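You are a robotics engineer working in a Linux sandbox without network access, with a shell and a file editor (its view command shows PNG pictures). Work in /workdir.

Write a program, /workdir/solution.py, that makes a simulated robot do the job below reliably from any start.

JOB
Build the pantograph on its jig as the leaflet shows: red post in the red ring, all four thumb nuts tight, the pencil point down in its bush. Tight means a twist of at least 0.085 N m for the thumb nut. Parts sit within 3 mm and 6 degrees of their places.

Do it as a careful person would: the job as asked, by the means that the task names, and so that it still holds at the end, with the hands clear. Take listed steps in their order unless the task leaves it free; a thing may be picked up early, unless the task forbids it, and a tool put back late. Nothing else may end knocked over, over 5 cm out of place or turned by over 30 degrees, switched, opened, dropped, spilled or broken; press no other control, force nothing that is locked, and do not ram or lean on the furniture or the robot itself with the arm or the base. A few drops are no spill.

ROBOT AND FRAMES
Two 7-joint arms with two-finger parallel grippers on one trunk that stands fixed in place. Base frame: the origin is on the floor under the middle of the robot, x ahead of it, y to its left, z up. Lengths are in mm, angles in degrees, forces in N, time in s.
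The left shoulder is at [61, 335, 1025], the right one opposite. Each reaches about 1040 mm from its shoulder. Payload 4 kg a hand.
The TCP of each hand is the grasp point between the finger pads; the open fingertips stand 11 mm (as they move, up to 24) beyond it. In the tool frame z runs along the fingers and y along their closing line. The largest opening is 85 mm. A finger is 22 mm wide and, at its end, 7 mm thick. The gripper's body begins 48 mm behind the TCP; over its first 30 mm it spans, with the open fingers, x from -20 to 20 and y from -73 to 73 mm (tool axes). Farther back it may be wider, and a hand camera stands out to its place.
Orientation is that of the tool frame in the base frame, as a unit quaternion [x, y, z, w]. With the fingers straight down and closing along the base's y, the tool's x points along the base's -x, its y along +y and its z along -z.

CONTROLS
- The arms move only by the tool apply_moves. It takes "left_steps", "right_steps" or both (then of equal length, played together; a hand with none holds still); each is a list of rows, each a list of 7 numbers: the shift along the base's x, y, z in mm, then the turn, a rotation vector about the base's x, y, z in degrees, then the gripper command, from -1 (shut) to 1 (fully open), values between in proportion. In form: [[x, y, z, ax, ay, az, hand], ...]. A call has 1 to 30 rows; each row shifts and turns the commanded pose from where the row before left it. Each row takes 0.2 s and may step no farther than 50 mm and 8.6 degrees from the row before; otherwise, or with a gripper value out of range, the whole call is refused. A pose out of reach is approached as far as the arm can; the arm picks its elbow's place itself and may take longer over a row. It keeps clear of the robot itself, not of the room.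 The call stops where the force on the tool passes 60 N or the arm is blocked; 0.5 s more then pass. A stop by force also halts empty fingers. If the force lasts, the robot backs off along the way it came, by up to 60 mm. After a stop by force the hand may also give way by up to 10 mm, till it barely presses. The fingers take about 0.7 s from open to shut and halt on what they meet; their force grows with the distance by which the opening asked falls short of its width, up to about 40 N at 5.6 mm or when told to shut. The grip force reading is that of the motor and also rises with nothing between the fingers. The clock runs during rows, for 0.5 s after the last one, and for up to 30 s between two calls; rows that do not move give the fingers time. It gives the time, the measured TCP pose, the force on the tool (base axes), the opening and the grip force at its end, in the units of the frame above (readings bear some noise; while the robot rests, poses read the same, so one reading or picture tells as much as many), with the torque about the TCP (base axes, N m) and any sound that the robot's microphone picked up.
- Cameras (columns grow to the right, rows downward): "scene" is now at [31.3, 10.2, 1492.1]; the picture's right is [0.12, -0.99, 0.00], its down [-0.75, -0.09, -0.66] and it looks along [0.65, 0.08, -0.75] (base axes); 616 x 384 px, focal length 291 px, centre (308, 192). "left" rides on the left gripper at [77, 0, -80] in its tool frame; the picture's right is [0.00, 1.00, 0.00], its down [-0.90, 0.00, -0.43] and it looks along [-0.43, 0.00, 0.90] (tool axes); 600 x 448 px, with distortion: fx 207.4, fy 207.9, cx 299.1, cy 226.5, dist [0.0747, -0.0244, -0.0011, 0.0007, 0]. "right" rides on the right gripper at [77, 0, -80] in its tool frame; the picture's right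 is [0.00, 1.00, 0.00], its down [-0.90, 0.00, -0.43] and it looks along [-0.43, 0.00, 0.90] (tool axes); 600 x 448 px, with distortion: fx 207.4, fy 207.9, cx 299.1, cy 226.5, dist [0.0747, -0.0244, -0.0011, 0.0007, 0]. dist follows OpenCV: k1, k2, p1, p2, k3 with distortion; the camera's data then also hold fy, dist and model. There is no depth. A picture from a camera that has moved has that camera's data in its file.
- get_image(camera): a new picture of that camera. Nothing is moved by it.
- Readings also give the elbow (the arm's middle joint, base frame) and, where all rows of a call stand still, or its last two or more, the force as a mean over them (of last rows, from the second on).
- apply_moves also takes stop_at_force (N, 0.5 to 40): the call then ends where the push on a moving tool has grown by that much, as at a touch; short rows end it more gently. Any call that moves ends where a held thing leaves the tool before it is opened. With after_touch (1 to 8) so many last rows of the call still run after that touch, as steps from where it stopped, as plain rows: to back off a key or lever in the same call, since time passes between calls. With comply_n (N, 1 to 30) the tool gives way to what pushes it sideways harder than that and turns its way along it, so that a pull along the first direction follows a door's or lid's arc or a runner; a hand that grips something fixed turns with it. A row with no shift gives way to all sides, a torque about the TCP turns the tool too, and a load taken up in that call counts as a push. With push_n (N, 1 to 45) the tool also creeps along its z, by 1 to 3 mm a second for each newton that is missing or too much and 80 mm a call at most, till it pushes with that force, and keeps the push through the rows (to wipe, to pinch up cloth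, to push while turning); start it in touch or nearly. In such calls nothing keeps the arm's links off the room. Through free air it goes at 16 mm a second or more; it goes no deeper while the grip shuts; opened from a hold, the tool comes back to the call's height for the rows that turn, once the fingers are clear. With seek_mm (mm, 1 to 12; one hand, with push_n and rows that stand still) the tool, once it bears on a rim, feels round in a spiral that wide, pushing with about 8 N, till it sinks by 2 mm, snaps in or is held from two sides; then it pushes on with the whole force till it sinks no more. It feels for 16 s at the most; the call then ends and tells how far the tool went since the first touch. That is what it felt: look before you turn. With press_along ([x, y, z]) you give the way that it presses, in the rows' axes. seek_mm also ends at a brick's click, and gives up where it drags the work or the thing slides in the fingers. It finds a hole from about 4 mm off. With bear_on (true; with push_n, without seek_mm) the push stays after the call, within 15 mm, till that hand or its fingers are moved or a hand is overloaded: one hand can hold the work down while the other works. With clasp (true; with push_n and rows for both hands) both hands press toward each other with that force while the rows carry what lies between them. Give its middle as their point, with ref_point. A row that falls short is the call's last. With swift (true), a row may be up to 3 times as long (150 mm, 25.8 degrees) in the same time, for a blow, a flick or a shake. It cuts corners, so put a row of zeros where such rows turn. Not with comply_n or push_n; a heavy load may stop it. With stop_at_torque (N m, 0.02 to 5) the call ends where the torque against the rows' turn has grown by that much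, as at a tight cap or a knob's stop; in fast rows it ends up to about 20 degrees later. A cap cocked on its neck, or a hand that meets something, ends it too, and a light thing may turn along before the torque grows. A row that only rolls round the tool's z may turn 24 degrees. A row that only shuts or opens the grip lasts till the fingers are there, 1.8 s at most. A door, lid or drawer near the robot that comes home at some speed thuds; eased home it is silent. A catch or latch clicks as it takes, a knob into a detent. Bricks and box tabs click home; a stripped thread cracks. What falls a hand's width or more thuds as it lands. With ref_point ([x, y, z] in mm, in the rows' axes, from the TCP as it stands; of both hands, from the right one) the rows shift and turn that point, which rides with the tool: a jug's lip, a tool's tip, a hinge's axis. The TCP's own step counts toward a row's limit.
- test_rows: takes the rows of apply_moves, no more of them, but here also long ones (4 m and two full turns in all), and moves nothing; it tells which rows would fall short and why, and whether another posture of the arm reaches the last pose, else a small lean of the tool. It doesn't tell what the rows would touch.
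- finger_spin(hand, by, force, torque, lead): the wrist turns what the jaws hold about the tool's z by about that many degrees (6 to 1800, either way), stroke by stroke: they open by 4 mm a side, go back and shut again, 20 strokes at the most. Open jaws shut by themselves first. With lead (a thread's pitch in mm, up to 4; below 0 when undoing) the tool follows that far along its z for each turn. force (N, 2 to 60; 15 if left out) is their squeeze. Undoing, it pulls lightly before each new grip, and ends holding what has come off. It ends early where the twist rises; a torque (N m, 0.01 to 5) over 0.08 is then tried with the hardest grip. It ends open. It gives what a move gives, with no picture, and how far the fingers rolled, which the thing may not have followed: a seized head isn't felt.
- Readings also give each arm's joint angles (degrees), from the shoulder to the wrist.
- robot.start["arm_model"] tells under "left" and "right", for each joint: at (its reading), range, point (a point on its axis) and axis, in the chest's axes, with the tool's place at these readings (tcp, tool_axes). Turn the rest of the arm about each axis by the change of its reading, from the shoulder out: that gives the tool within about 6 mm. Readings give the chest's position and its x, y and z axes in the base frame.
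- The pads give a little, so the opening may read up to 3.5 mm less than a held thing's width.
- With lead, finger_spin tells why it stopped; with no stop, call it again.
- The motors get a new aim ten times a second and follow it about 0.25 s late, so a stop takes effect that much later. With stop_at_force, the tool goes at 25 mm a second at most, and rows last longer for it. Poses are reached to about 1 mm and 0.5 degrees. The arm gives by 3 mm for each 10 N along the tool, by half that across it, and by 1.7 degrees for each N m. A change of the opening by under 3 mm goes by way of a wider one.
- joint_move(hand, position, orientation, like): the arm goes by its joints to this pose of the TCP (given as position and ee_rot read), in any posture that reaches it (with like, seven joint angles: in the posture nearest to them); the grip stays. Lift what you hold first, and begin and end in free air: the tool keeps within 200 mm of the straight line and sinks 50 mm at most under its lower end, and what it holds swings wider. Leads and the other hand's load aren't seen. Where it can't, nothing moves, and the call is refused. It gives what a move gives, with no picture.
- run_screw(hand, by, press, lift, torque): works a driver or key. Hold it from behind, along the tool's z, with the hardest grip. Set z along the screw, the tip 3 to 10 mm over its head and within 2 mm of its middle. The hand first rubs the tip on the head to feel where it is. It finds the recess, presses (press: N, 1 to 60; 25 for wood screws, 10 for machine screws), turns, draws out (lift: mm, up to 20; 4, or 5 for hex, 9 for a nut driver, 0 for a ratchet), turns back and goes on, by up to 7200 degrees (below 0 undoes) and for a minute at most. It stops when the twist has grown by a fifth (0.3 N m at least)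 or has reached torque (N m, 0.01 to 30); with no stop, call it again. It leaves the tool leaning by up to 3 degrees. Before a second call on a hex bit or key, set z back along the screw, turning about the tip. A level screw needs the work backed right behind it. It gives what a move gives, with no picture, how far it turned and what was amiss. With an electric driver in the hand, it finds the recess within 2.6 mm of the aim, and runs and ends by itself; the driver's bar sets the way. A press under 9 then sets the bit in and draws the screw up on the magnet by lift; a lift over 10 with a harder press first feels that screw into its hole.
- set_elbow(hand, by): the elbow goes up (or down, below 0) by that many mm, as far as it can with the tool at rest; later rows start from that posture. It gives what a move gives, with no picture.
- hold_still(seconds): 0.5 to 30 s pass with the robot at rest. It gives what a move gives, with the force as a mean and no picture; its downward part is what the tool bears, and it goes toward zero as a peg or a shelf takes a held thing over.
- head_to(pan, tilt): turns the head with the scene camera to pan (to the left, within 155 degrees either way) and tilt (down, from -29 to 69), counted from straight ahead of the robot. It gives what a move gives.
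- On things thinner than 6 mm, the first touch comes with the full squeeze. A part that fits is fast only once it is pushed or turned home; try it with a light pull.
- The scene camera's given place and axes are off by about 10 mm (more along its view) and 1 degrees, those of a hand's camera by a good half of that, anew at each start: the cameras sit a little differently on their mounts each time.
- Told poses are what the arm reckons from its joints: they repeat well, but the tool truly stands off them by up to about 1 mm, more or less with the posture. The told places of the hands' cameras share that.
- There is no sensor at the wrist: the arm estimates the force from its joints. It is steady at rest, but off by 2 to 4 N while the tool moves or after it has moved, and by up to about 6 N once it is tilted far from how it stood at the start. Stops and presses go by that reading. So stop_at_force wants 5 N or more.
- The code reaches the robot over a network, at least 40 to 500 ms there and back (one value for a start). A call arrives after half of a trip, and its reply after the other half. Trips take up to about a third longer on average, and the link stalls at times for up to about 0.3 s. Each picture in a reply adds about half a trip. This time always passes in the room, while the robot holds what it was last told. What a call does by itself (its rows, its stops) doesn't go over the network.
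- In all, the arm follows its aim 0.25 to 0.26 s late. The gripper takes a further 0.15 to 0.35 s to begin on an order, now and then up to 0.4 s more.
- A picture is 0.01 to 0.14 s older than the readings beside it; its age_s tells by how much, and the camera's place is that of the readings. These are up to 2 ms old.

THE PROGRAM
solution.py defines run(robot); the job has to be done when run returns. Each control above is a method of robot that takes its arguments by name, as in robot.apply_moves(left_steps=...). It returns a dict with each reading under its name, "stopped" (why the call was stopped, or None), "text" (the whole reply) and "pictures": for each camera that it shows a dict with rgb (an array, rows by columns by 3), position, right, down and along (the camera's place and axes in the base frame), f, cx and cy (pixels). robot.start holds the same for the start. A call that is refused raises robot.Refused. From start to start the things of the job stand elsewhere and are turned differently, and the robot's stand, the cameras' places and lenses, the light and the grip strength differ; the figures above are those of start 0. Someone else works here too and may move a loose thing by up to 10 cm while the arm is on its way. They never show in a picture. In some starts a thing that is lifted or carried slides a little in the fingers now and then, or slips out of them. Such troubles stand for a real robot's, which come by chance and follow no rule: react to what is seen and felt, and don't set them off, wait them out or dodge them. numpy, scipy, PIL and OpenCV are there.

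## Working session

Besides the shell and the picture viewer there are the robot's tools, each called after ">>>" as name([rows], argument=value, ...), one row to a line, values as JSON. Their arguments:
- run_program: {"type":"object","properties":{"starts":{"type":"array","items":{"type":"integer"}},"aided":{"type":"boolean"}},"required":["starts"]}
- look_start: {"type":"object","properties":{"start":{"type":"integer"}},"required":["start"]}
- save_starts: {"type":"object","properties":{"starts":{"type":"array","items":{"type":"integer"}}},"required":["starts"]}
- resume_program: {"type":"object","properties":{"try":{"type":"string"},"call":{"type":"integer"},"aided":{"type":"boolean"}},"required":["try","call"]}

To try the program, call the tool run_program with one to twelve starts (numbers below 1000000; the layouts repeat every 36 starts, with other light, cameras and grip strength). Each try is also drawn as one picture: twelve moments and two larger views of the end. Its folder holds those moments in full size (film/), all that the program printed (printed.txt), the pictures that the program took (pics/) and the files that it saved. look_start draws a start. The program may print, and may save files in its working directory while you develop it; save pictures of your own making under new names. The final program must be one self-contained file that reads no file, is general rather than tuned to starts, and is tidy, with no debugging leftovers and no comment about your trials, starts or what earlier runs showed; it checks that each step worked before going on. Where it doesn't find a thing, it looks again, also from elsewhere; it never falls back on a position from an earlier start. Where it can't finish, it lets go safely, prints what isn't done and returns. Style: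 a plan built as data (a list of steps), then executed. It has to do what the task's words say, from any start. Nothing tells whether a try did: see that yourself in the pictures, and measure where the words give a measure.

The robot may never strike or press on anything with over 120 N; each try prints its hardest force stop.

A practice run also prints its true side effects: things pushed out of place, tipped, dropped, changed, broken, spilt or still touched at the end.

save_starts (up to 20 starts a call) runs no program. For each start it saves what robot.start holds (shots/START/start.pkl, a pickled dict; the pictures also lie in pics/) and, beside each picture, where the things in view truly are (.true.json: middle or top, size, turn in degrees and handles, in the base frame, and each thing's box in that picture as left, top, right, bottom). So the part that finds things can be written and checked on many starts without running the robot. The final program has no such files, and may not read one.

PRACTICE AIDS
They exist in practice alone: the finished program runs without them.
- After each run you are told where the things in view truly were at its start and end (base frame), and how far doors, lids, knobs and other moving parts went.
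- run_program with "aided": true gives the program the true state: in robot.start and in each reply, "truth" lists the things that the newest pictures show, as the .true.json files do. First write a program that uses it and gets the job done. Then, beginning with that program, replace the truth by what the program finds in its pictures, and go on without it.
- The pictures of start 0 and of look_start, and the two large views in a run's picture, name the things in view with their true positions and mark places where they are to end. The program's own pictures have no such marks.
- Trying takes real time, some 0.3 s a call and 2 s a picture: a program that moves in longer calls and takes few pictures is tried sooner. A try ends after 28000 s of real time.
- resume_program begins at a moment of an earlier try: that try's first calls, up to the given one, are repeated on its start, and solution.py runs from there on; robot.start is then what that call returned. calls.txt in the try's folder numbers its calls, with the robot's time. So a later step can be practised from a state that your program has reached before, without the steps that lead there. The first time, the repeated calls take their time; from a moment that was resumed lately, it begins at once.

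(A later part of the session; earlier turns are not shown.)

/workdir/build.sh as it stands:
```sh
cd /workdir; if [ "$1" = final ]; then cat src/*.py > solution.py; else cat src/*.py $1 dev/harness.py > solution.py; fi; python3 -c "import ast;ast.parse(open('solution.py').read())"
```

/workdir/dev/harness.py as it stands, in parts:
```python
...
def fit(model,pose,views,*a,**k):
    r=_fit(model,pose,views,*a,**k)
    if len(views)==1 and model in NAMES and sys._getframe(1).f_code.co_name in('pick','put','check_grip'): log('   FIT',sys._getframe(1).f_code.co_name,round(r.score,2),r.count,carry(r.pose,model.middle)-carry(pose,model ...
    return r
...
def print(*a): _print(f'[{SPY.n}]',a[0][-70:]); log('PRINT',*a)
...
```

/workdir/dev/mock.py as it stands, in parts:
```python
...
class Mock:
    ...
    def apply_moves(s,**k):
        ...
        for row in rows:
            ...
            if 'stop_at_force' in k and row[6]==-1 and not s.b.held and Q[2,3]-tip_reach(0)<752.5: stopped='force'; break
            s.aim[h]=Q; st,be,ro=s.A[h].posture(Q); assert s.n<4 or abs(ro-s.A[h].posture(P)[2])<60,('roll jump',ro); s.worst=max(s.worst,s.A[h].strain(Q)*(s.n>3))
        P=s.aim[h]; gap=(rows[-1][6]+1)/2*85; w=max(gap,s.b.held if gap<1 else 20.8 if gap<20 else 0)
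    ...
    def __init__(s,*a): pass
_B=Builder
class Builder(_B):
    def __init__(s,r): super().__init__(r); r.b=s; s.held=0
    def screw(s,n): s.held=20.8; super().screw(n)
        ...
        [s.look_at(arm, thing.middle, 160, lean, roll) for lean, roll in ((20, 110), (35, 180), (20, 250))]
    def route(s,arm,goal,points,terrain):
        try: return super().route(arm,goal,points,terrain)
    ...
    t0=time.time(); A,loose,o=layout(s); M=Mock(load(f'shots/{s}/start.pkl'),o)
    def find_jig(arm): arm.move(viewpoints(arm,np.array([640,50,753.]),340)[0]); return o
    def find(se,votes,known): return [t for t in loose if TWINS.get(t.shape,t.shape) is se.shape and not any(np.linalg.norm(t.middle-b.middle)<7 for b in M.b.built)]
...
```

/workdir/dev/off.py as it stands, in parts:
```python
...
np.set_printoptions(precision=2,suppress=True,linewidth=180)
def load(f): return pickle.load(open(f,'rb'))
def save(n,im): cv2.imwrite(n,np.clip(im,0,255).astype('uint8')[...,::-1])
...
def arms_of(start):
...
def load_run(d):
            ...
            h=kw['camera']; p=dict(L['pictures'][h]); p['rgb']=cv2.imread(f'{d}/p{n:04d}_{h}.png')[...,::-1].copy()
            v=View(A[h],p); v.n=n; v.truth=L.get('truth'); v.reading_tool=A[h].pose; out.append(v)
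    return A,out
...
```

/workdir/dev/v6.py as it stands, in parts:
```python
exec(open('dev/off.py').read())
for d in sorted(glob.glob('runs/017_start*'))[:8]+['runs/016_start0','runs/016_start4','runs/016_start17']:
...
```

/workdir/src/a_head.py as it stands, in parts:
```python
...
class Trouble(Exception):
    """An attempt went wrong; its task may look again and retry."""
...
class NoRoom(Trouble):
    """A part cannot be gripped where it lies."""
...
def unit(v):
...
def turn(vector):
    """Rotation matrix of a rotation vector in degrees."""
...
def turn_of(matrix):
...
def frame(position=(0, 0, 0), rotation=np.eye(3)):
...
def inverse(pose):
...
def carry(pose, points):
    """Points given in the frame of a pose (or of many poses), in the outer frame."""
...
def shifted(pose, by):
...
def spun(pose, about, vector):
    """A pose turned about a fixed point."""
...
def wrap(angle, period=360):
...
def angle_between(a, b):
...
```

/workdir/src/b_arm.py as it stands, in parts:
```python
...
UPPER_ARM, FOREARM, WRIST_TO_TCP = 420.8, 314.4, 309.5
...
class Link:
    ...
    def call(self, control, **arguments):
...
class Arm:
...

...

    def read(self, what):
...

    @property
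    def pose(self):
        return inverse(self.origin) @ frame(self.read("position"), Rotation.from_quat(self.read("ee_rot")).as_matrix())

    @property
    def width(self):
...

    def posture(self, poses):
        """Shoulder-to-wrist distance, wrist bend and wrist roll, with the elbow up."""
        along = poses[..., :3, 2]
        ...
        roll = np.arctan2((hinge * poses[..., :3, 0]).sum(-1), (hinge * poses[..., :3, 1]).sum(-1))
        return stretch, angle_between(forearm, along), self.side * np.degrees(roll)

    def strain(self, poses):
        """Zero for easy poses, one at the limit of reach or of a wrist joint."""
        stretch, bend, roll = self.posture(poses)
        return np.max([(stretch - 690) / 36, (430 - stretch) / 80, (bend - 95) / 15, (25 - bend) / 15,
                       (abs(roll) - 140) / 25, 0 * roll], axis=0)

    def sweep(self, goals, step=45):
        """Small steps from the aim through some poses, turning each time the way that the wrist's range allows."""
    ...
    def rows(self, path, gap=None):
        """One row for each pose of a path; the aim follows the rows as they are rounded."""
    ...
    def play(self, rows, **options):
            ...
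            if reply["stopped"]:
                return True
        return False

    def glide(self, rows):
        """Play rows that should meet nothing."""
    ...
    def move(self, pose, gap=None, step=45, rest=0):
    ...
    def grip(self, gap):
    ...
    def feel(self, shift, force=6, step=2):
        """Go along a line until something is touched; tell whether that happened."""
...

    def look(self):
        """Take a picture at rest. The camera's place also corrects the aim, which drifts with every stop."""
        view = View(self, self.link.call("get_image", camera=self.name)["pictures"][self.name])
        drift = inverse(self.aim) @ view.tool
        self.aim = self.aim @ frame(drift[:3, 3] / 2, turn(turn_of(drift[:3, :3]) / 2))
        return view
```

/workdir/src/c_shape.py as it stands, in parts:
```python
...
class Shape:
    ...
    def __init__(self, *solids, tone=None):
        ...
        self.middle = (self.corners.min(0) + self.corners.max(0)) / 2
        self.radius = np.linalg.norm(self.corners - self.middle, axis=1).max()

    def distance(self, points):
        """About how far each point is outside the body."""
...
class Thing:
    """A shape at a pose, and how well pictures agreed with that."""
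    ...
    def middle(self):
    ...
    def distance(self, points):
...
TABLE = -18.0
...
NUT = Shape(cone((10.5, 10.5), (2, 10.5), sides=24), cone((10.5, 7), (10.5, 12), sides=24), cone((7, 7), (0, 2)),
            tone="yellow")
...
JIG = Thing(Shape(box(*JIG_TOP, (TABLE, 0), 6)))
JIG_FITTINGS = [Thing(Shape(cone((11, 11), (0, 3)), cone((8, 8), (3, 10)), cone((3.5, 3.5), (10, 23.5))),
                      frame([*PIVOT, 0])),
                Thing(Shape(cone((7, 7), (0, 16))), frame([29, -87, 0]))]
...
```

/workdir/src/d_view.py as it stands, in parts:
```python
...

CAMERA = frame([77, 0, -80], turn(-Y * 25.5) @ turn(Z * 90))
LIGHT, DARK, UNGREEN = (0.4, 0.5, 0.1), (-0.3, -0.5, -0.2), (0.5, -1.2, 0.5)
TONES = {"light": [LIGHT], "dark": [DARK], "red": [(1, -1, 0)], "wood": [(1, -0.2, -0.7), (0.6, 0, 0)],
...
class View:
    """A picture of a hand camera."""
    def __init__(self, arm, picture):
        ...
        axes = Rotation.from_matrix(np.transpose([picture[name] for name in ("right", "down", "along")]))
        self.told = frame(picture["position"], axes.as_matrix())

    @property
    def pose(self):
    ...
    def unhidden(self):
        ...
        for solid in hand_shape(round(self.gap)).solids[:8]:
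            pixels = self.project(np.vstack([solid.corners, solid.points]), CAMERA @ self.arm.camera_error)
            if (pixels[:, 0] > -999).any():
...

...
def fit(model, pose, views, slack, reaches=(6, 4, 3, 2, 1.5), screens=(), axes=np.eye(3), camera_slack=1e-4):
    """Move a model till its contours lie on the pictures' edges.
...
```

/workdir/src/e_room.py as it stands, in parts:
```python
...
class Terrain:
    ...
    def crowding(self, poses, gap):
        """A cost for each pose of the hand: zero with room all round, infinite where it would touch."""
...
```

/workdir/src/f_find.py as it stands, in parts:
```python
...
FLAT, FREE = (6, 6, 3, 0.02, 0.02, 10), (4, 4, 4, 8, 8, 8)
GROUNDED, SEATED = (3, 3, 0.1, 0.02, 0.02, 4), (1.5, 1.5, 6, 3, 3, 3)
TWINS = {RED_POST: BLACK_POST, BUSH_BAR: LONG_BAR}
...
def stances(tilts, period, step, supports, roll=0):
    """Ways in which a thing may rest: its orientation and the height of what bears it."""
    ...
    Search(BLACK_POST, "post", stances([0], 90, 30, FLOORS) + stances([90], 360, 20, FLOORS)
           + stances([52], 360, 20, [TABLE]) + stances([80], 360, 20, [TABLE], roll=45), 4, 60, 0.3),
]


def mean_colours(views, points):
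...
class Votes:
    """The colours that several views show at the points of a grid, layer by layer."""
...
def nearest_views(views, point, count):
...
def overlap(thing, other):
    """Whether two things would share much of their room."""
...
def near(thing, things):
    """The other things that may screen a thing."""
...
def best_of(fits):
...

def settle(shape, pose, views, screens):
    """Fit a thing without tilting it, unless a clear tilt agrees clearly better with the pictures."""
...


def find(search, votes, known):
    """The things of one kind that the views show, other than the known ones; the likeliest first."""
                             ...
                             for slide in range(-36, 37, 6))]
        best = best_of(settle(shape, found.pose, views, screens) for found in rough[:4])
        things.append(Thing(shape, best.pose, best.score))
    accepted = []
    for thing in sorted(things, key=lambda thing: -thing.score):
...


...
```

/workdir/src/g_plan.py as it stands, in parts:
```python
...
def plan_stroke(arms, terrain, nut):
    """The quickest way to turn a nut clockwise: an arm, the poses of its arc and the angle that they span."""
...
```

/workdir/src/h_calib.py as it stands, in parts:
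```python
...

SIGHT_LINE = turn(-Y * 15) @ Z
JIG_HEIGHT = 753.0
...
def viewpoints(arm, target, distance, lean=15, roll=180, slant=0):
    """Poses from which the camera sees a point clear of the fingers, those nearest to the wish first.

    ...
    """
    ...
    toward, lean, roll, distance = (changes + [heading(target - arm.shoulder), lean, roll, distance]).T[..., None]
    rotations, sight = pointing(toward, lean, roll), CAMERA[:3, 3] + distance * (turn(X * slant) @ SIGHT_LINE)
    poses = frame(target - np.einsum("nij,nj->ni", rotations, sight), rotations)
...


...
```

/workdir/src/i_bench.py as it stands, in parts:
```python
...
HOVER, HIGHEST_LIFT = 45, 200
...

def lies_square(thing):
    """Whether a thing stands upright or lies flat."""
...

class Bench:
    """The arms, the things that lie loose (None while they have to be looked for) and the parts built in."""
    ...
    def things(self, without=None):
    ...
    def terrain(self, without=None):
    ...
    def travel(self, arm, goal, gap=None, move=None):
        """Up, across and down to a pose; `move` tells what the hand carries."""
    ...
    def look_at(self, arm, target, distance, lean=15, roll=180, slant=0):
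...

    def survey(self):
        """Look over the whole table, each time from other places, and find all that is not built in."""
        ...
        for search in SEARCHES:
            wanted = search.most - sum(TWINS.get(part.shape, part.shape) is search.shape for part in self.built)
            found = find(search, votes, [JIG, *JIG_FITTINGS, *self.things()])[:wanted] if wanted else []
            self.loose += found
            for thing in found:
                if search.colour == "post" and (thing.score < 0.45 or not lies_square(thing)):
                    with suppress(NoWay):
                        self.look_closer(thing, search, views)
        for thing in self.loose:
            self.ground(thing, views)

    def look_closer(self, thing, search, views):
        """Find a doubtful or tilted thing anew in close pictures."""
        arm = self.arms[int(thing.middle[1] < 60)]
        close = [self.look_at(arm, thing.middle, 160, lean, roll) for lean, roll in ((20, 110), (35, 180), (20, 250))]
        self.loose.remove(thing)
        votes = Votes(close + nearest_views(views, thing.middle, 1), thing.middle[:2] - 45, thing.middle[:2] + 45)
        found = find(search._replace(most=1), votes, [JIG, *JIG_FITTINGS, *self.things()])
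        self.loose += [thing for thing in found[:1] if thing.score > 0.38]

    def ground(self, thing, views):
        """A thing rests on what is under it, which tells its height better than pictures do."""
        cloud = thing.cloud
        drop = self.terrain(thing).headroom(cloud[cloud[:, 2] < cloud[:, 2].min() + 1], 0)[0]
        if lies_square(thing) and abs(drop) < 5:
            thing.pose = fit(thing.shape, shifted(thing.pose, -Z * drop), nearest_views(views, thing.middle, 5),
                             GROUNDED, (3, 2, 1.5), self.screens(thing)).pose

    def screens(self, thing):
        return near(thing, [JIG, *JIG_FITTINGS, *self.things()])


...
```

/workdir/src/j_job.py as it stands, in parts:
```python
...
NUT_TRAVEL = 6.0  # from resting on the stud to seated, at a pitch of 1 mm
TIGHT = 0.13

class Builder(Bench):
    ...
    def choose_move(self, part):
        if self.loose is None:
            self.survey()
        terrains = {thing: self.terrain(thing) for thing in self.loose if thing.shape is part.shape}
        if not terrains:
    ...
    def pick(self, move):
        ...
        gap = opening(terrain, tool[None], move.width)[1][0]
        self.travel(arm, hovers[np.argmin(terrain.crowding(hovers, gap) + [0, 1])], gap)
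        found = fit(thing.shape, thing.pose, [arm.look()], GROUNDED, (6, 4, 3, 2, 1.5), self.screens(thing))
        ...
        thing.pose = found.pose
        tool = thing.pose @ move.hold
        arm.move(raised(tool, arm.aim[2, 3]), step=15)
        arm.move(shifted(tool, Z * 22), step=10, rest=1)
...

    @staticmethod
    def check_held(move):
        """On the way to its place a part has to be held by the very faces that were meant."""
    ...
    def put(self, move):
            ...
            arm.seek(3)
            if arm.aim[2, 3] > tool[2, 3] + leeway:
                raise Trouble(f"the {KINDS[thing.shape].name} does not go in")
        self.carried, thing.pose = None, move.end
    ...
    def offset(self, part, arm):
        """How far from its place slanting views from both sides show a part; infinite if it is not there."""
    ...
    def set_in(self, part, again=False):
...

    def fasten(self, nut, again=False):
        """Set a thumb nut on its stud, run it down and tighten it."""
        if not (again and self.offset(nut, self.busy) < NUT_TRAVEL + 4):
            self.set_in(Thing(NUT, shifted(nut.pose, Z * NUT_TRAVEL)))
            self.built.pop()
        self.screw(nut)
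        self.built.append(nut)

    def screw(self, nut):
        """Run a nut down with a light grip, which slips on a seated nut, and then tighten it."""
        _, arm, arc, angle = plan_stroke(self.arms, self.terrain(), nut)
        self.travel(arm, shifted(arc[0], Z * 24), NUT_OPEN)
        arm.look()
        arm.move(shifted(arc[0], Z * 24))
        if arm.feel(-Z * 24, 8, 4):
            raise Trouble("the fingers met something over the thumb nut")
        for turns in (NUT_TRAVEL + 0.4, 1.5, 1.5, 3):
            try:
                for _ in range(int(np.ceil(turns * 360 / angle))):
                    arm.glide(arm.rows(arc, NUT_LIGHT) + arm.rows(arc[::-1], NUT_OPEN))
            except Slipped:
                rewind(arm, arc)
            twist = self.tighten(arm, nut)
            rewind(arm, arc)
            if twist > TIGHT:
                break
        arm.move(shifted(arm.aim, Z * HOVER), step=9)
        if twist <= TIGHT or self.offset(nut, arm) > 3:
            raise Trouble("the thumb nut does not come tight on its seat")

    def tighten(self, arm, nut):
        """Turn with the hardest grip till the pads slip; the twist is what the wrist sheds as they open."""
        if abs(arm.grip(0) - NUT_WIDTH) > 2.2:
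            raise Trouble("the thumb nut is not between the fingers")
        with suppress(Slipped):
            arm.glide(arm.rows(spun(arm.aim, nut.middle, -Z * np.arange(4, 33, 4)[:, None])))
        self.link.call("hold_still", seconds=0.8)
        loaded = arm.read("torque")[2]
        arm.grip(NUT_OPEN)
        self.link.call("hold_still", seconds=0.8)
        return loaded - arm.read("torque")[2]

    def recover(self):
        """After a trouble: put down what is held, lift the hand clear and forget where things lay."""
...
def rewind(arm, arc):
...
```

```bash
cd /workdir; cat > dev/sub.py <<'E'
def sub(f,a,b,n=1):
    f='/workdir/'+(f if '/' in f else 'src/'+f)
    s=open(f).read(); assert s.count(a)>=1,(f,a); assert n!=1 or s.count(a)==1,(f,a,s.count(a)); open(f,'w').write(s.replace(a,b))
def span(f,a,b,new):
    f='/workdir/'+(f if '/' in f else 'src/'+f)
    s=open(f).read(); i=s.index(a); j=s.index(b,i) if b else len(s); open(f,'w').write(s[:i]+new+s[j:])
E
python3 - <<'E'
exec(open('/workdir/dev/sub.py').read())
span('b_arm.py','    def look(self):',None,'''    def look(self):
        """Take a picture at rest. Rest is also the time to correct the aim, which drifts with every stop."""
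        drift = inverse(self.aim) @ self.pose
        self.aim = self.aim @ frame(drift[:3, 3] / 2, turn(turn_of(drift[:3, :3]) / 2))
        return View(self, self.link.call("get_image", camera=self.name)["pictures"][self.name])


''')
sub('d_view.py','''        self.told = frame(picture["position"], axes.as_matrix())
''','''        self.told = frame(picture["position"], axes.as_matrix())
        self.mount = inverse(arm.origin @ arm.pose) @ self.told
''')
sub('d_view.py','''    @property
    def tool(self):
        return inverse(self.arm.origin) @ self.told @ inverse(CAMERA)

''','')
sub('d_view.py','solid.points]), CAMERA @ self.arm.camera_error)','solid.points]), self.mount @ self.arm.camera_error)')
sub('d_view.py','''CAMERA = frame([77, 0, -80], turn(-Y * 25.5) @ turn(Z * 90))
''','')
sub('h_calib.py','''SIGHT_LINE = turn(-Y * 15) @ Z''','''CAMERA_PLACE, SIGHT_LINE = np.array([77, 0, -80]), turn(-Y * 15) @ Z''')
sub('h_calib.py','CAMERA[:3, 3] + distance','CAMERA_PLACE + distance')
sub('dev/off.py','''v.reading_tool=A[h].pose;''','''v.reading_tool=v.tool=A[h].pose;''')
sub('dev/off.py','''def load(f)''','''CAMERA = frame([77, 0, -80], turn(-Y * 25.5) @ turn(Z * 90))
def load(f)''')

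# finder
sub('f_find.py','''           + stances([52], 360, 20, [TABLE]) + stances([80], 360, 20, [TABLE], roll=45), 4, 60, 0.3),
]
''','''           + stances([52], 360, 20, [TABLE]) + stances([80], 360, 20, [TABLE], roll=45), 4, 60, 0.3),
]
LEANING = [stance for roll in (0, 30, 60) for stance in stances((35, 45, 57, 68, 80), 360, 15, [TABLE], roll)]
''')
sub('f_find.py','''        return True
    return any((b.distance''','''        return True
    if other.distance(carry(thing.pose, thing.shape.top)[None])[0] < -3.5:
        return True
    return any((b.distance''')
sub('c_shape.py','''        self.radius = np.linalg''','''        self.top = np.r_[self.middle[:2], self.corners[:, 2].max()]
        self.radius = np.linalg''')
span('f_find.py','def settle(','def find(','''def lies_square(pose):
    """Whether a pose is upright or flat."""
    return abs(wrap(angle_between(pose[:3, 2], Z), 90)) < 1


def settle(shape, pose, views, screens):
    """Fit a thing; one that lies square is tilted only if a clear tilt agrees clearly better with the pictures."""
    flat = fit(shape, pose, views, FLAT, (5, 4, 3, 2, 1.5), screens)
    if flat.score < 0.2:
        return flat
    free = fit(shape, flat.pose, views, FREE, (4, 3, 2, 2, 1.5), screens)
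    if not lies_square(pose):
        return best_of([flat, free, fit(shape, free.pose, views, FREE, (4, 3, 2, 2, 1.5), screens)])
    tilted = np.radians(angle_between(flat.pose[2, :3], free.pose[2, :3])) * shape.radius > 2
    return best_of([flat, free._replace(score=free.score - 0.06)]) if tilted else flat


''')
sub('f_find.py','''        best = best_of(settle(shape, found.pose, views, screens) for found in rough[:4])
        things.append(Thing(shape, best.pose, best.score))
''','''        settled = [Thing(shape, *settle(shape, found.pose, views, screens)[:2]) for found in rough[:4]]
        things.append(max(settled, key=lambda thing: thing.score - any(overlap(thing, other) for other in screens)))
''')
span('i_bench.py','def lies_square(','class Bench','')
span('i_bench.py','            wanted = search.most','    def ground(','''            wanted = search.most - sum(TWINS.get(part.shape, part.shape) is search.shape for part in self.built)
            found = find(search, votes, self.obstacles()) if wanted else []
            self.loose += self.sift(found, wanted, search, views) if search.colour == "post" else found[:wanted]
        for thing in self.loose:
            self.ground(thing, views)

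    def sift(self, candidates, wanted, search, views):
        """Keep the likeliest posts; a doubtful or tilted one counts only as close pictures show it anew."""
        kept = []
        for number, thing in enumerate(candidates[:wanted + 3]):
            if len(kept) < wanted:
                known, plain = self.obstacles() + kept, angle_between(thing.pose[:3, 2], Z) < 1
                sure = lies_square(thing.pose) and thing.score > (0.45 if plain else 0.55)
                kept += [thing] if sure else self.look_closer(thing, search, views, known, kept + candidates[number:])
        return kept

    def look_closer(self, thing, search, views, known, unlisted):
        """What close pictures show where a thing seemed to be; on its way the hand also avoids some unlisted things."""
        arm, close = self.arms[int(thing.middle[1] < 60)], []
        listed, self.loose = self.loose, self.loose + unlisted
        for lean, roll in ((20, 110), (35, 180), (20, 250)):
            with suppress(NoWay):
                close.append(self.look_at(arm, thing.middle, 160, lean, roll))
        self.loose = listed
        close += nearest_views(views, thing.middle, 4 - len(close))
        votes = Votes(close, thing.middle[:2] - 45, thing.middle[:2] + 45)
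        found = find(search._replace(most=1, stances=search.stances + LEANING), votes, known)
        return [thing for thing in found[:1] if thing.score > 0.38]

''')
sub('i_bench.py','if lies_square(thing) and','if lies_square(thing.pose) and')
sub('i_bench.py','''    def screens(self, thing):
        return near(thing, [JIG, *JIG_FITTINGS, *self.things()])
''','''    def obstacles(self):
        return [JIG, *JIG_FITTINGS, *self.things()]

    def screens(self, thing):
        return near(thing, self.obstacles())
''')

f='j_job.py'
span(f,'        self.travel(arm, hovers[np.argmin','        tool = thing.pose @ move.hold\n        arm.move(raised','''        hover = hovers[np.argmin(terrain.crowding(hovers, gap) + [0, 1])]
        self.travel(arm, hover, gap)
        if not self.confirm(thing, arm.look()):
            if not self.confirm(thing, self.look_at(arm, thing.middle, 150 + thing.shape.radius / 2)):
                raise Trouble(f"the {name} is no longer where it was")
            self.travel(arm, hover, gap)
''')
sub(f,'''    @staticmethod
    def check_held''','''    def confirm(self, thing, view):
        """Whether a picture shows a thing where it was thought to lie; if so, it also tells the place more exactly."""
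        found = fit(thing.shape, thing.pose, [view], GROUNDED, (6, 4, 3, 2, 1.5), self.screens(thing))
        if found.score < 0.33 or np.linalg.norm(carry(found.pose, thing.shape.heart) - thing.heart) > 5:
            return False
        thing.pose = found.pose
        return True

    @staticmethod
    def check_held''')
sub(f,'''            if arm.aim[2, 3] > tool[2, 3] + leeway:
                raise''','''            if arm.aim[2, 3] > tool[2, 3] + leeway and thing.shape is not NUT:  # a nut may have caught its thread
                raise''')
sub(f,'''        if self.loose is None:
            self.survey()
        terrains =''','''        self.know_table()
        terrains =''')
sub('i_bench.py','''    def survey(self):''','''    def know_table(self):
        if self.loose is None:
            self.survey()

    def survey(self):''')
span(f,'    def fasten(','    def recover(','''    def fasten(self, nut, again=False):
        """Set a thumb nut on its stud, run it down and tighten it."""
        halfway = Thing(NUT, shifted(nut.pose, Z * NUT_TRAVEL / 2))
        if not (again and self.offset(halfway, self.busy) < NUT_TRAVEL):
            self.set_in(Thing(NUT, shifted(nut.pose, Z * NUT_TRAVEL)))
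            self.built.pop()
        self.built.append(nut)
        try:
            self.screw(nut)
        except Trouble:
            self.built.remove(nut)
            raise

    def screw(self, nut):
        """Run a nut down with a light grip, which slips on a seated nut, and then tighten it."""
        self.know_table()
        cost, arm, arc, angle = plan_stroke(self.arms, self.terrain(nut), nut)
        if cost > FUTILE:
            raise NoRoom("there is no room to turn the thumb nut")
        self.travel(arm, shifted(arc[0], Z * 24), NUT_OPEN)
        arm.look()
        arm.move(shifted(arc[0], Z * 24))
        if arm.feel(-Z * 24, 8, 4):
            raise Trouble("the fingers met something over the thumb nut")
        for turns in (NUT_TRAVEL + 0.4, 1.5, 1.5, 3):
            try:
                for _ in range(int(np.ceil(turns * 360 / angle))):
                    arm.glide(arm.rows(arc, NUT_LIGHT) + arm.rows(arc[::-1], NUT_OPEN))
            except Slipped:
                rewind(arm, arc)
            tight = any(self.tighten(arm, nut) > TIGHT for _ in range(4))
            rewind(arm, arc)
            if tight:
                break
        arm.move(shifted(arm.aim, Z * HOVER), step=9)
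        if not tight or self.offset(nut, arm) > 3:
            raise Trouble("the thumb nut does not come tight on its seat")

    def tighten(self, arm, nut):
        """Turn on a little with the hardest grip; the twist is what the wrist sheds as the fingers open."""
        def torque():
            first = arm.read("torque")[2]
            self.link.call("hold_still", seconds=0.5)
            return (first + arm.read("torque")[2]) / 2

        if abs(arm.grip(0) - NUT_WIDTH) > 2.2:
            raise Trouble("the thumb nut is not between the fingers")
        with suppress(Slipped):
            arm.glide(arm.rows(spun(arm.aim, nut.middle, -Z * [[3], [6], [8]])))
        loaded = torque()
        arm.grip(NUT_OPEN)
        return loaded - torque()

''')
sub(f,'TIGHT = 0.13','TIGHT = 0.12  # N m; leaves a margin for the noise of the reading')
E
grep -n "CAMERA\b" src/*.py; sed -n '/def offset/,/def fasten/p' src/j_job.py
```

```text
    def offset(self, part, arm):
        """How far from its place slanting views from both sides show a part; infinite if it is not there."""
        views = [self.look_at(arm, part.middle, 170 + part.shape.radius / 2, slant=slant) for slant in (-35, 35)]
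        found = best_of(fit(part.shape, shifted(part.pose, Z * lift), views, SEATED, (5, 4, 3, 2, 1.5),
                            near(part, [JIG, *JIG_FITTINGS, *self.built])) for lift in (0, 6, 12))
        shifts = carry(found.pose, part.shape.corners) - carry(part.pose, part.shape.corners)
        return np.linalg.norm(shifts, axis=1).mean() if found.score > 0.42 else np.inf

    def set_in(self, part, again=False):
        """Bring a part to its place and see that it sits there."""
        if not (again and self.offset(part, self.busy) < 3):
            for _ in range(4):
                move = self.choose_move(part)
                self.pick(move)
                self.put(move)
                if move.final:
                    break
            if not move.final or self.offset(part, move.arm) > 3:
                raise Trouble(f"the {KINDS[part.shape].name} does not sit in its place")
            self.loose.remove(move.thing)
        self.built.append(part)

    def fasten(self, nut, again=False):
```

```bash
cd /workdir; python3 - <<'E'
exec(open('/workdir/dev/sub.py').read())
sub('j_job.py','''        halfway = Thing(NUT, shifted(nut.pose, Z * NUT_TRAVEL / 2))
''','''        self.built = [part for part in self.built if part is not nut]
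        halfway = Thing(NUT, shifted(nut.pose, Z * NUT_TRAVEL / 2))
''')
sub('j_job.py','''        try:
            self.screw(nut)
        except Trouble:
            self.built.remove(nut)
            raise
''','''        self.screw(nut)
''')
sub('dev/harness.py',"in('pick','put','check_grip')","in('confirm','put','check_grip')")
sub('dev/mock.py','''_B=Builder
''','''_B=Builder
Arm.raise_elbow=lambda s:None
''')
span('dev/mock.py','    def look_closer','    def route','''    def look_closer(s,thing,*a):
        arm = s.arms[int(thing.middle[1] < 60)]
        [s.look_at(arm, thing.middle, 160, lean, roll) for lean, roll in ((20, 110), (35, 180), (20, 250))]
        return [thing]
''')
sub('dev/mock.py','''    def find_jig(arm): arm.move(viewpoints(arm,np.array([640,50,753.]),340)[0]); return o''','''    def find_jig(arm): arm.glide(arm.rows(arm.sweep([viewpoints(arm,np.array([640,50,753.]),340)[0]]))); return o''')
sub('dev/mock.py',"""s.aim[h]=Q; st,be,ro=s.A[h].posture(Q); assert s.n<4 or""","""s.aim[h]=Q; st,be,ro=s.A[h].posture(Q); assert s.n<3 or""")
E
(python3 dev/mock.py $(seq 0 2 35) > /tmp/m0.txt 2>&1 &) ; timeout 570 python3 dev/mock.py $(seq 1 2 35) > /tmp/m1.txt 2>&1; cat /tmp/m0.txt /tmp/m1.txt | paste - - | cut -c1-160
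```

```text
start 0    NOWAY pick [ 16.6 -47.2  74.7] (array([-0.04, -0.02,  0.  ]), np.float64(-150.03556883808594)) [669.31  71.23  -2.51] -> [-33.78 -76.29  58.49] (arra
The pantograph is built.	   sim 960s calls 320 pics 98 strain 1.14 cpu 42
start 2 The pantograph is built.	   sim 882s calls 292 pics 86 strain 0.90 cpu 26
start 4 The pantograph is built.	   sim 836s calls 291 pics 88 strain 0.42 cpu 47
start 6 The pantograph is built.	   sim 962s calls 318 pics 93 strain 0.93 cpu 30
start 8 The pantograph is built.	   sim 808s calls 279 pics 86 strain 0.91 cpu 30
start 10 The pantograph is built.	   sim 925s calls 307 pics 88 strain 1.19 cpu 33
start 12 The pantograph is built.	   sim 920s calls 305 pics 88 strain 0.34 cpu 34
start 14 The pantograph is built.	   sim 908s calls 298 pics 86 strain 0.58 cpu 33
start 16 The pantograph is built.	   sim 933s calls 308 pics 88 strain 0.58 cpu 35
start 18 The pantograph is built.	   sim 945s calls 309 pics 88 strain 0.87 cpu 31
start 20 The pantograph is built.	   sim 943s calls 309 pics 88 strain 0.45 cpu 32
start 22 The pantograph is built.	   sim 938s calls 309 pics 88 strain 1.09 cpu 32
start 24 The pantograph is built.	   sim 1020s calls 324 pics 88 strain 1.18 cpu 23
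start 26 The pantograph is built.	   sim 910s calls 298 pics 86 strain 0.60 cpu 26
start 28 The pantograph is built.	   sim 937s calls 308 pics 88 strain 0.79 cpu 29
start 30 The pantograph is built.	   sim 900s calls 297 pics 86 strain 0.58 cpu 27
start 32 The pantograph is built.	   sim 938s calls 309 pics 88 strain 1.15 cpu 27
start 1 The pantograph is built.	   sim 930s calls 308 pics 88 strain 0.58 cpu 38
start 3    NOWAY pick [ 16.6 -47.2  74.7] (array([ 0.03, -0.01,  0.  ]), np.float64(-149.9587006206026)) [668.88  71.1   -2.39] -> [-33.78 -76.29  58.49] (array
The pantograph is built.	   sim 959s calls 315 pics 102 strain 0.58 cpu 30
start 5 The pantograph is built.	   sim 830s calls 289 pics 88 strain 0.62 cpu 36
start 7 The pantograph is built.	   sim 875s calls 291 pics 86 strain 0.55 cpu 27
start 9 Trying to set the red post in the red ring: there is no room to grip the red post.	The pantograph is built.
   sim 925s calls 302 pics 97 strain 0.59 cpu 58	start 11    NOWAY pick [ 16.6 -47.2  74.7] (array([ 0.01,  0.02, -0.  ]), np.float64(-149.9592927812426)) [669.
Trying to set the red post in the red ring: the right hand has no clear way.	The pantograph is built.
   sim 935s calls 309 pics 96 strain 0.59 cpu 31	start 13 The pantograph is built.
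   sim 933s calls 309 pics 88 strain 0.82 cpu 25	start 15 The pantograph is built.
   sim 815s calls 279 pics 86 strain 0.92 cpu 23	start 17 The pantograph is built.
   sim 845s calls 293 pics 88 strain 0.48 cpu 27	start 19    NOWAY pick [ 16.6 -47.2  74.7] (array([-0.04, -0.03,  0.  ]), np.float64(-149.9780045666922)) [669.
Trying to set a black post in the right pocket: the right hand has no clear way.	The pantograph is built.
   sim 945s calls 309 pics 96 strain 0.58 cpu 32	start 21 The pantograph is built.
   sim 943s calls 310 pics 88 strain 0.86 cpu 28	start 23 The pantograph is built.
   sim 950s calls 309 pics 88 strain 0.84 cpu 34	start 25 The pantograph is built.
   sim 912s calls 297 pics 86 strain 0.73 cpu 28	start 27 The pantograph is built.
   sim 888s calls 292 pics 86 strain 0.79 cpu 25	start 29 The pantograph is built.
   sim 923s calls 299 pics 86 strain 0.58 cpu 29	start 31 The pantograph is built.
   sim 816s calls 280 pics 86 strain 0.42 cpu 30	start 33 The pantograph is built.
   sim 928s calls 308 pics 88 strain 0.59 cpu 25	start 35 The pantograph is built.
   sim 837s calls 292 pics 88 strain 0.72 cpu 30	
```

```bash
cd /workdir; grep NOWAY /tmp/m0.txt /tmp/m1.txt | cut -c1-420 | head -2; sleep 20; tail -2 /tmp/m0.txt
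```

```text
/tmp/m0.txt:start 0    NOWAY pick [ 16.6 -47.2  74.7] (array([-0.04, -0.02,  0.  ]), np.float64(-150.03556883808594)) [669.31  71.23  -2.51] -> [-33.78 -76.29  58.49] (array([ 22.5 , -38.97,   0.  ]), np.float64(29.99999999999998)) [383.08  27.57   2.73] [np.float64(50.9712100542029), np.float64(33.94344050981773)]
/tmp/m1.txt:start 3    NOWAY pick [ 16.6 -47.2  74.7] (array([ 0.03, -0.01,  0.  ]), np.float64(-149.9587006206026)) [668.88  71.1   -2.39] -> [-33.78 -76.29  58.49] (array([ 22.5 , -38.97,   0.  ]), np.float64(29.999999999999986)) [382.83  27.62   2.73] [np.float64(50.97497827245881), np.float64(33.94344050981773)]
start 34 The pantograph is built.
   sim 843s calls 293 pics 88 strain 0.41 cpu 43
```

```bash
cd /workdir; python3 - <<'E'
exec(open('/workdir/dev/sub.py').read())
sub('b_arm.py','''"""Shoulder-to-wrist distance, wrist bend and wrist roll, with the elbow up."""''','''"""Shoulder-to-wrist distance, wrist bend, wrist roll and forearm roll, with the elbow up."""''')
sub('b_arm.py','''        return stretch, angle_between(forearm, along), self.side * np.degrees(roll)
''','''        return (stretch, angle_between(forearm, along), self.side * np.degrees(roll),
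                angle_between(hinge, np.cross(line, up)))
''')
sub('b_arm.py','''        stretch, bend, roll = self.posture(poses)''','''        stretch, bend, roll, forearm_roll = self.posture(poses)''')
sub('b_arm.py','''(abs(roll) - 140) / 25, 0 * roll]''','''(abs(roll) - 140) / 25, (forearm_roll - 60) / 35, 0 * roll]''')
sub('dev/mock.py','st,be,ro=','st,be,ro,_=')
E
cat > dev/v7.py <<'E'
exec(open('/workdir/dev/off.py').read())
rows=[]
for d in ('017_start39','017_start53','017_start44','016_start17','016_start23','016_start4'):
    r=load(f'runs/{d}/rec.pkl'); A=arms_of(r['start'])
    for k,kw,L in r['rec']:
        if 'left_position' not in L: continue
        for a in A.values():
            a.link.reading=L; P=a.pose
            across = unit(np.cross(Z, carry(P, -WRIST_TO_TCP * Z) - a.shoulder)); e=across@(a.read('elbow')-a.shoulder)
            J=a.read('joint angles'); rows.append([e,*a.posture(P),J[4],J[5],J[6]])
R=np.unique(np.array(rows).round(0),axis=0); m=abs(R[:,0])<60
print(len(R),m.sum(),'roll err',np.percentile(wrap(R[m,7]-R[m,3]),[0,5,50,95,100]),'j5 err',np.percentile(abs(R[m,5])-R[m,4],[0,5,50,95,100]),'bend err',np.percentile(R[m,6]-R[m,2],[0,5,50,95,100]))
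print(R[R[:,4]>60][::6])
E
python3 dev/v7.py; (python3 dev/mock.py 0 3 11 19 9 24 > /tmp/m0.txt 2>&1 &) ; python3 dev/mock.py 4 17 23 12 16 6 2>&1 | paste - - | cut -c1-200;  cat /tmp/m0.txt | cut -c1-200
```

```text
1334 784 roll err [-180.  -12.   -1.   15.  175.] j5 err [-166.   -2.    8.   20.   37.] bend err [-44.   0.   0.   2.   9.]
[[-130.  491.   42.  132.   62.  -20.   26.  101.]
 [   5.  384.    2.  178.  178.   14.   -2.  -14.]
 [ 157.  502.   45.   38.   92.   55.   14.   56.]
 [ 172.  503.   47.   32.   96.   55.   12.   51.]
 [ 233.  416.   17. -179.  179. -122.   48.   94.]]
start 4 The pantograph is built.	   sim 832s calls 290 pics 88 strain 0.42 cpu 57
start 17 The pantograph is built.	   sim 845s calls 293 pics 88 strain 0.48 cpu 28
start 23 The pantograph is built.	   sim 950s calls 309 pics 88 strain 0.84 cpu 26
start 12 The pantograph is built.	   sim 920s calls 305 pics 88 strain 0.40 cpu 29
start 16 The pantograph is built.	   sim 933s calls 308 pics 88 strain 0.58 cpu 25
start 6 The pantograph is built.	   sim 952s calls 317 pics 93 strain 0.74 cpu 31
start 0 The pantograph is built.
   sim 955s calls 318 pics 90 strain 1.14 cpu 40
start 3 The pantograph is built.
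   sim 944s calls 310 pics 91 strain 0.57 cpu 36
start 11 The pantograph is built.
   sim 926s calls 307 pics 88 strain 0.59 cpu 25
start 19 The pantograph is built.
   sim 940s calls 307 pics 88 strain 0.58 cpu 32
start 9 Trying to set the red post in the red ring: there is no room to grip the red post.
The pantograph is built.
   sim 925s calls 302 pics 97 strain 0.59 cpu 44
```

```bash
cd /workdir && ls && cat build.sh && wc -l src/*.py dev/*.py && cat dev/x.py
```

```text
build.sh
dev
m.png
m2.png
pics
runs
shots
solution.py
src
src_old
start0
tab.py
tab2.py
cd /workdir; if [ "$1" = final ]; then cat src/*.py > solution.py; else cat src/*.py $1 dev/harness.py > solution.py; fi; python3 -c "import ast;ast.parse(open('solution.py').read())"
   104 src/a_head.py
   172 src/b_arm.py
   227 src/c_shape.py
   186 src/d_view.py
    61 src/e_room.py
   172 src/f_find.py
   192 src/g_plan.py
    70 src/h_calib.py
   167 src/i_bench.py
   233 src/j_job.py
    63 dev/ba0.py
    63 dev/base.py
    24 dev/exp1.py
    22 dev/exp2.py
    47 dev/exp3.py
    12 dev/exp4.py
    27 dev/geo.py
   100 dev/harness.py
    51 dev/mock.py
    69 dev/off.py
    16 dev/slips.py
  1635 dev/solution_017.py
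     6 dev/sub.py
    18 dev/t1.py
    13 dev/t10.py
    16 dev/t11.py
     5 dev/t12.py
     7 dev/t13.py
    16 dev/t14.py
     9 dev/t15.py
     9 dev/t16.py
    37 dev/t17.py
    11 dev/t18.py
    28 dev/t2.py
    17 dev/t3.py
    24 dev/t4.py
    21 dev/t5.py
    17 dev/t6.py
    15 dev/t7.py
    15 dev/t8.py
    26 dev/t9.py
     7 dev/u1.py
    12 dev/u2.py
    16 dev/u3.py
    14 dev/u4.py
    11 dev/u5.py
    24 dev/u6.py
    11 dev/u7.py
    23 dev/v1.py
    12 dev/v2.py
     9 dev/v3.py
    20 dev/v4.py
    25 dev/v5.py
     7 dev/v6.py
    13 dev/v7.py
     1 dev/x.py
  4228 total
SKIP=(10,11,12); PROBE=(1,2,4,5,7,9,13)
```

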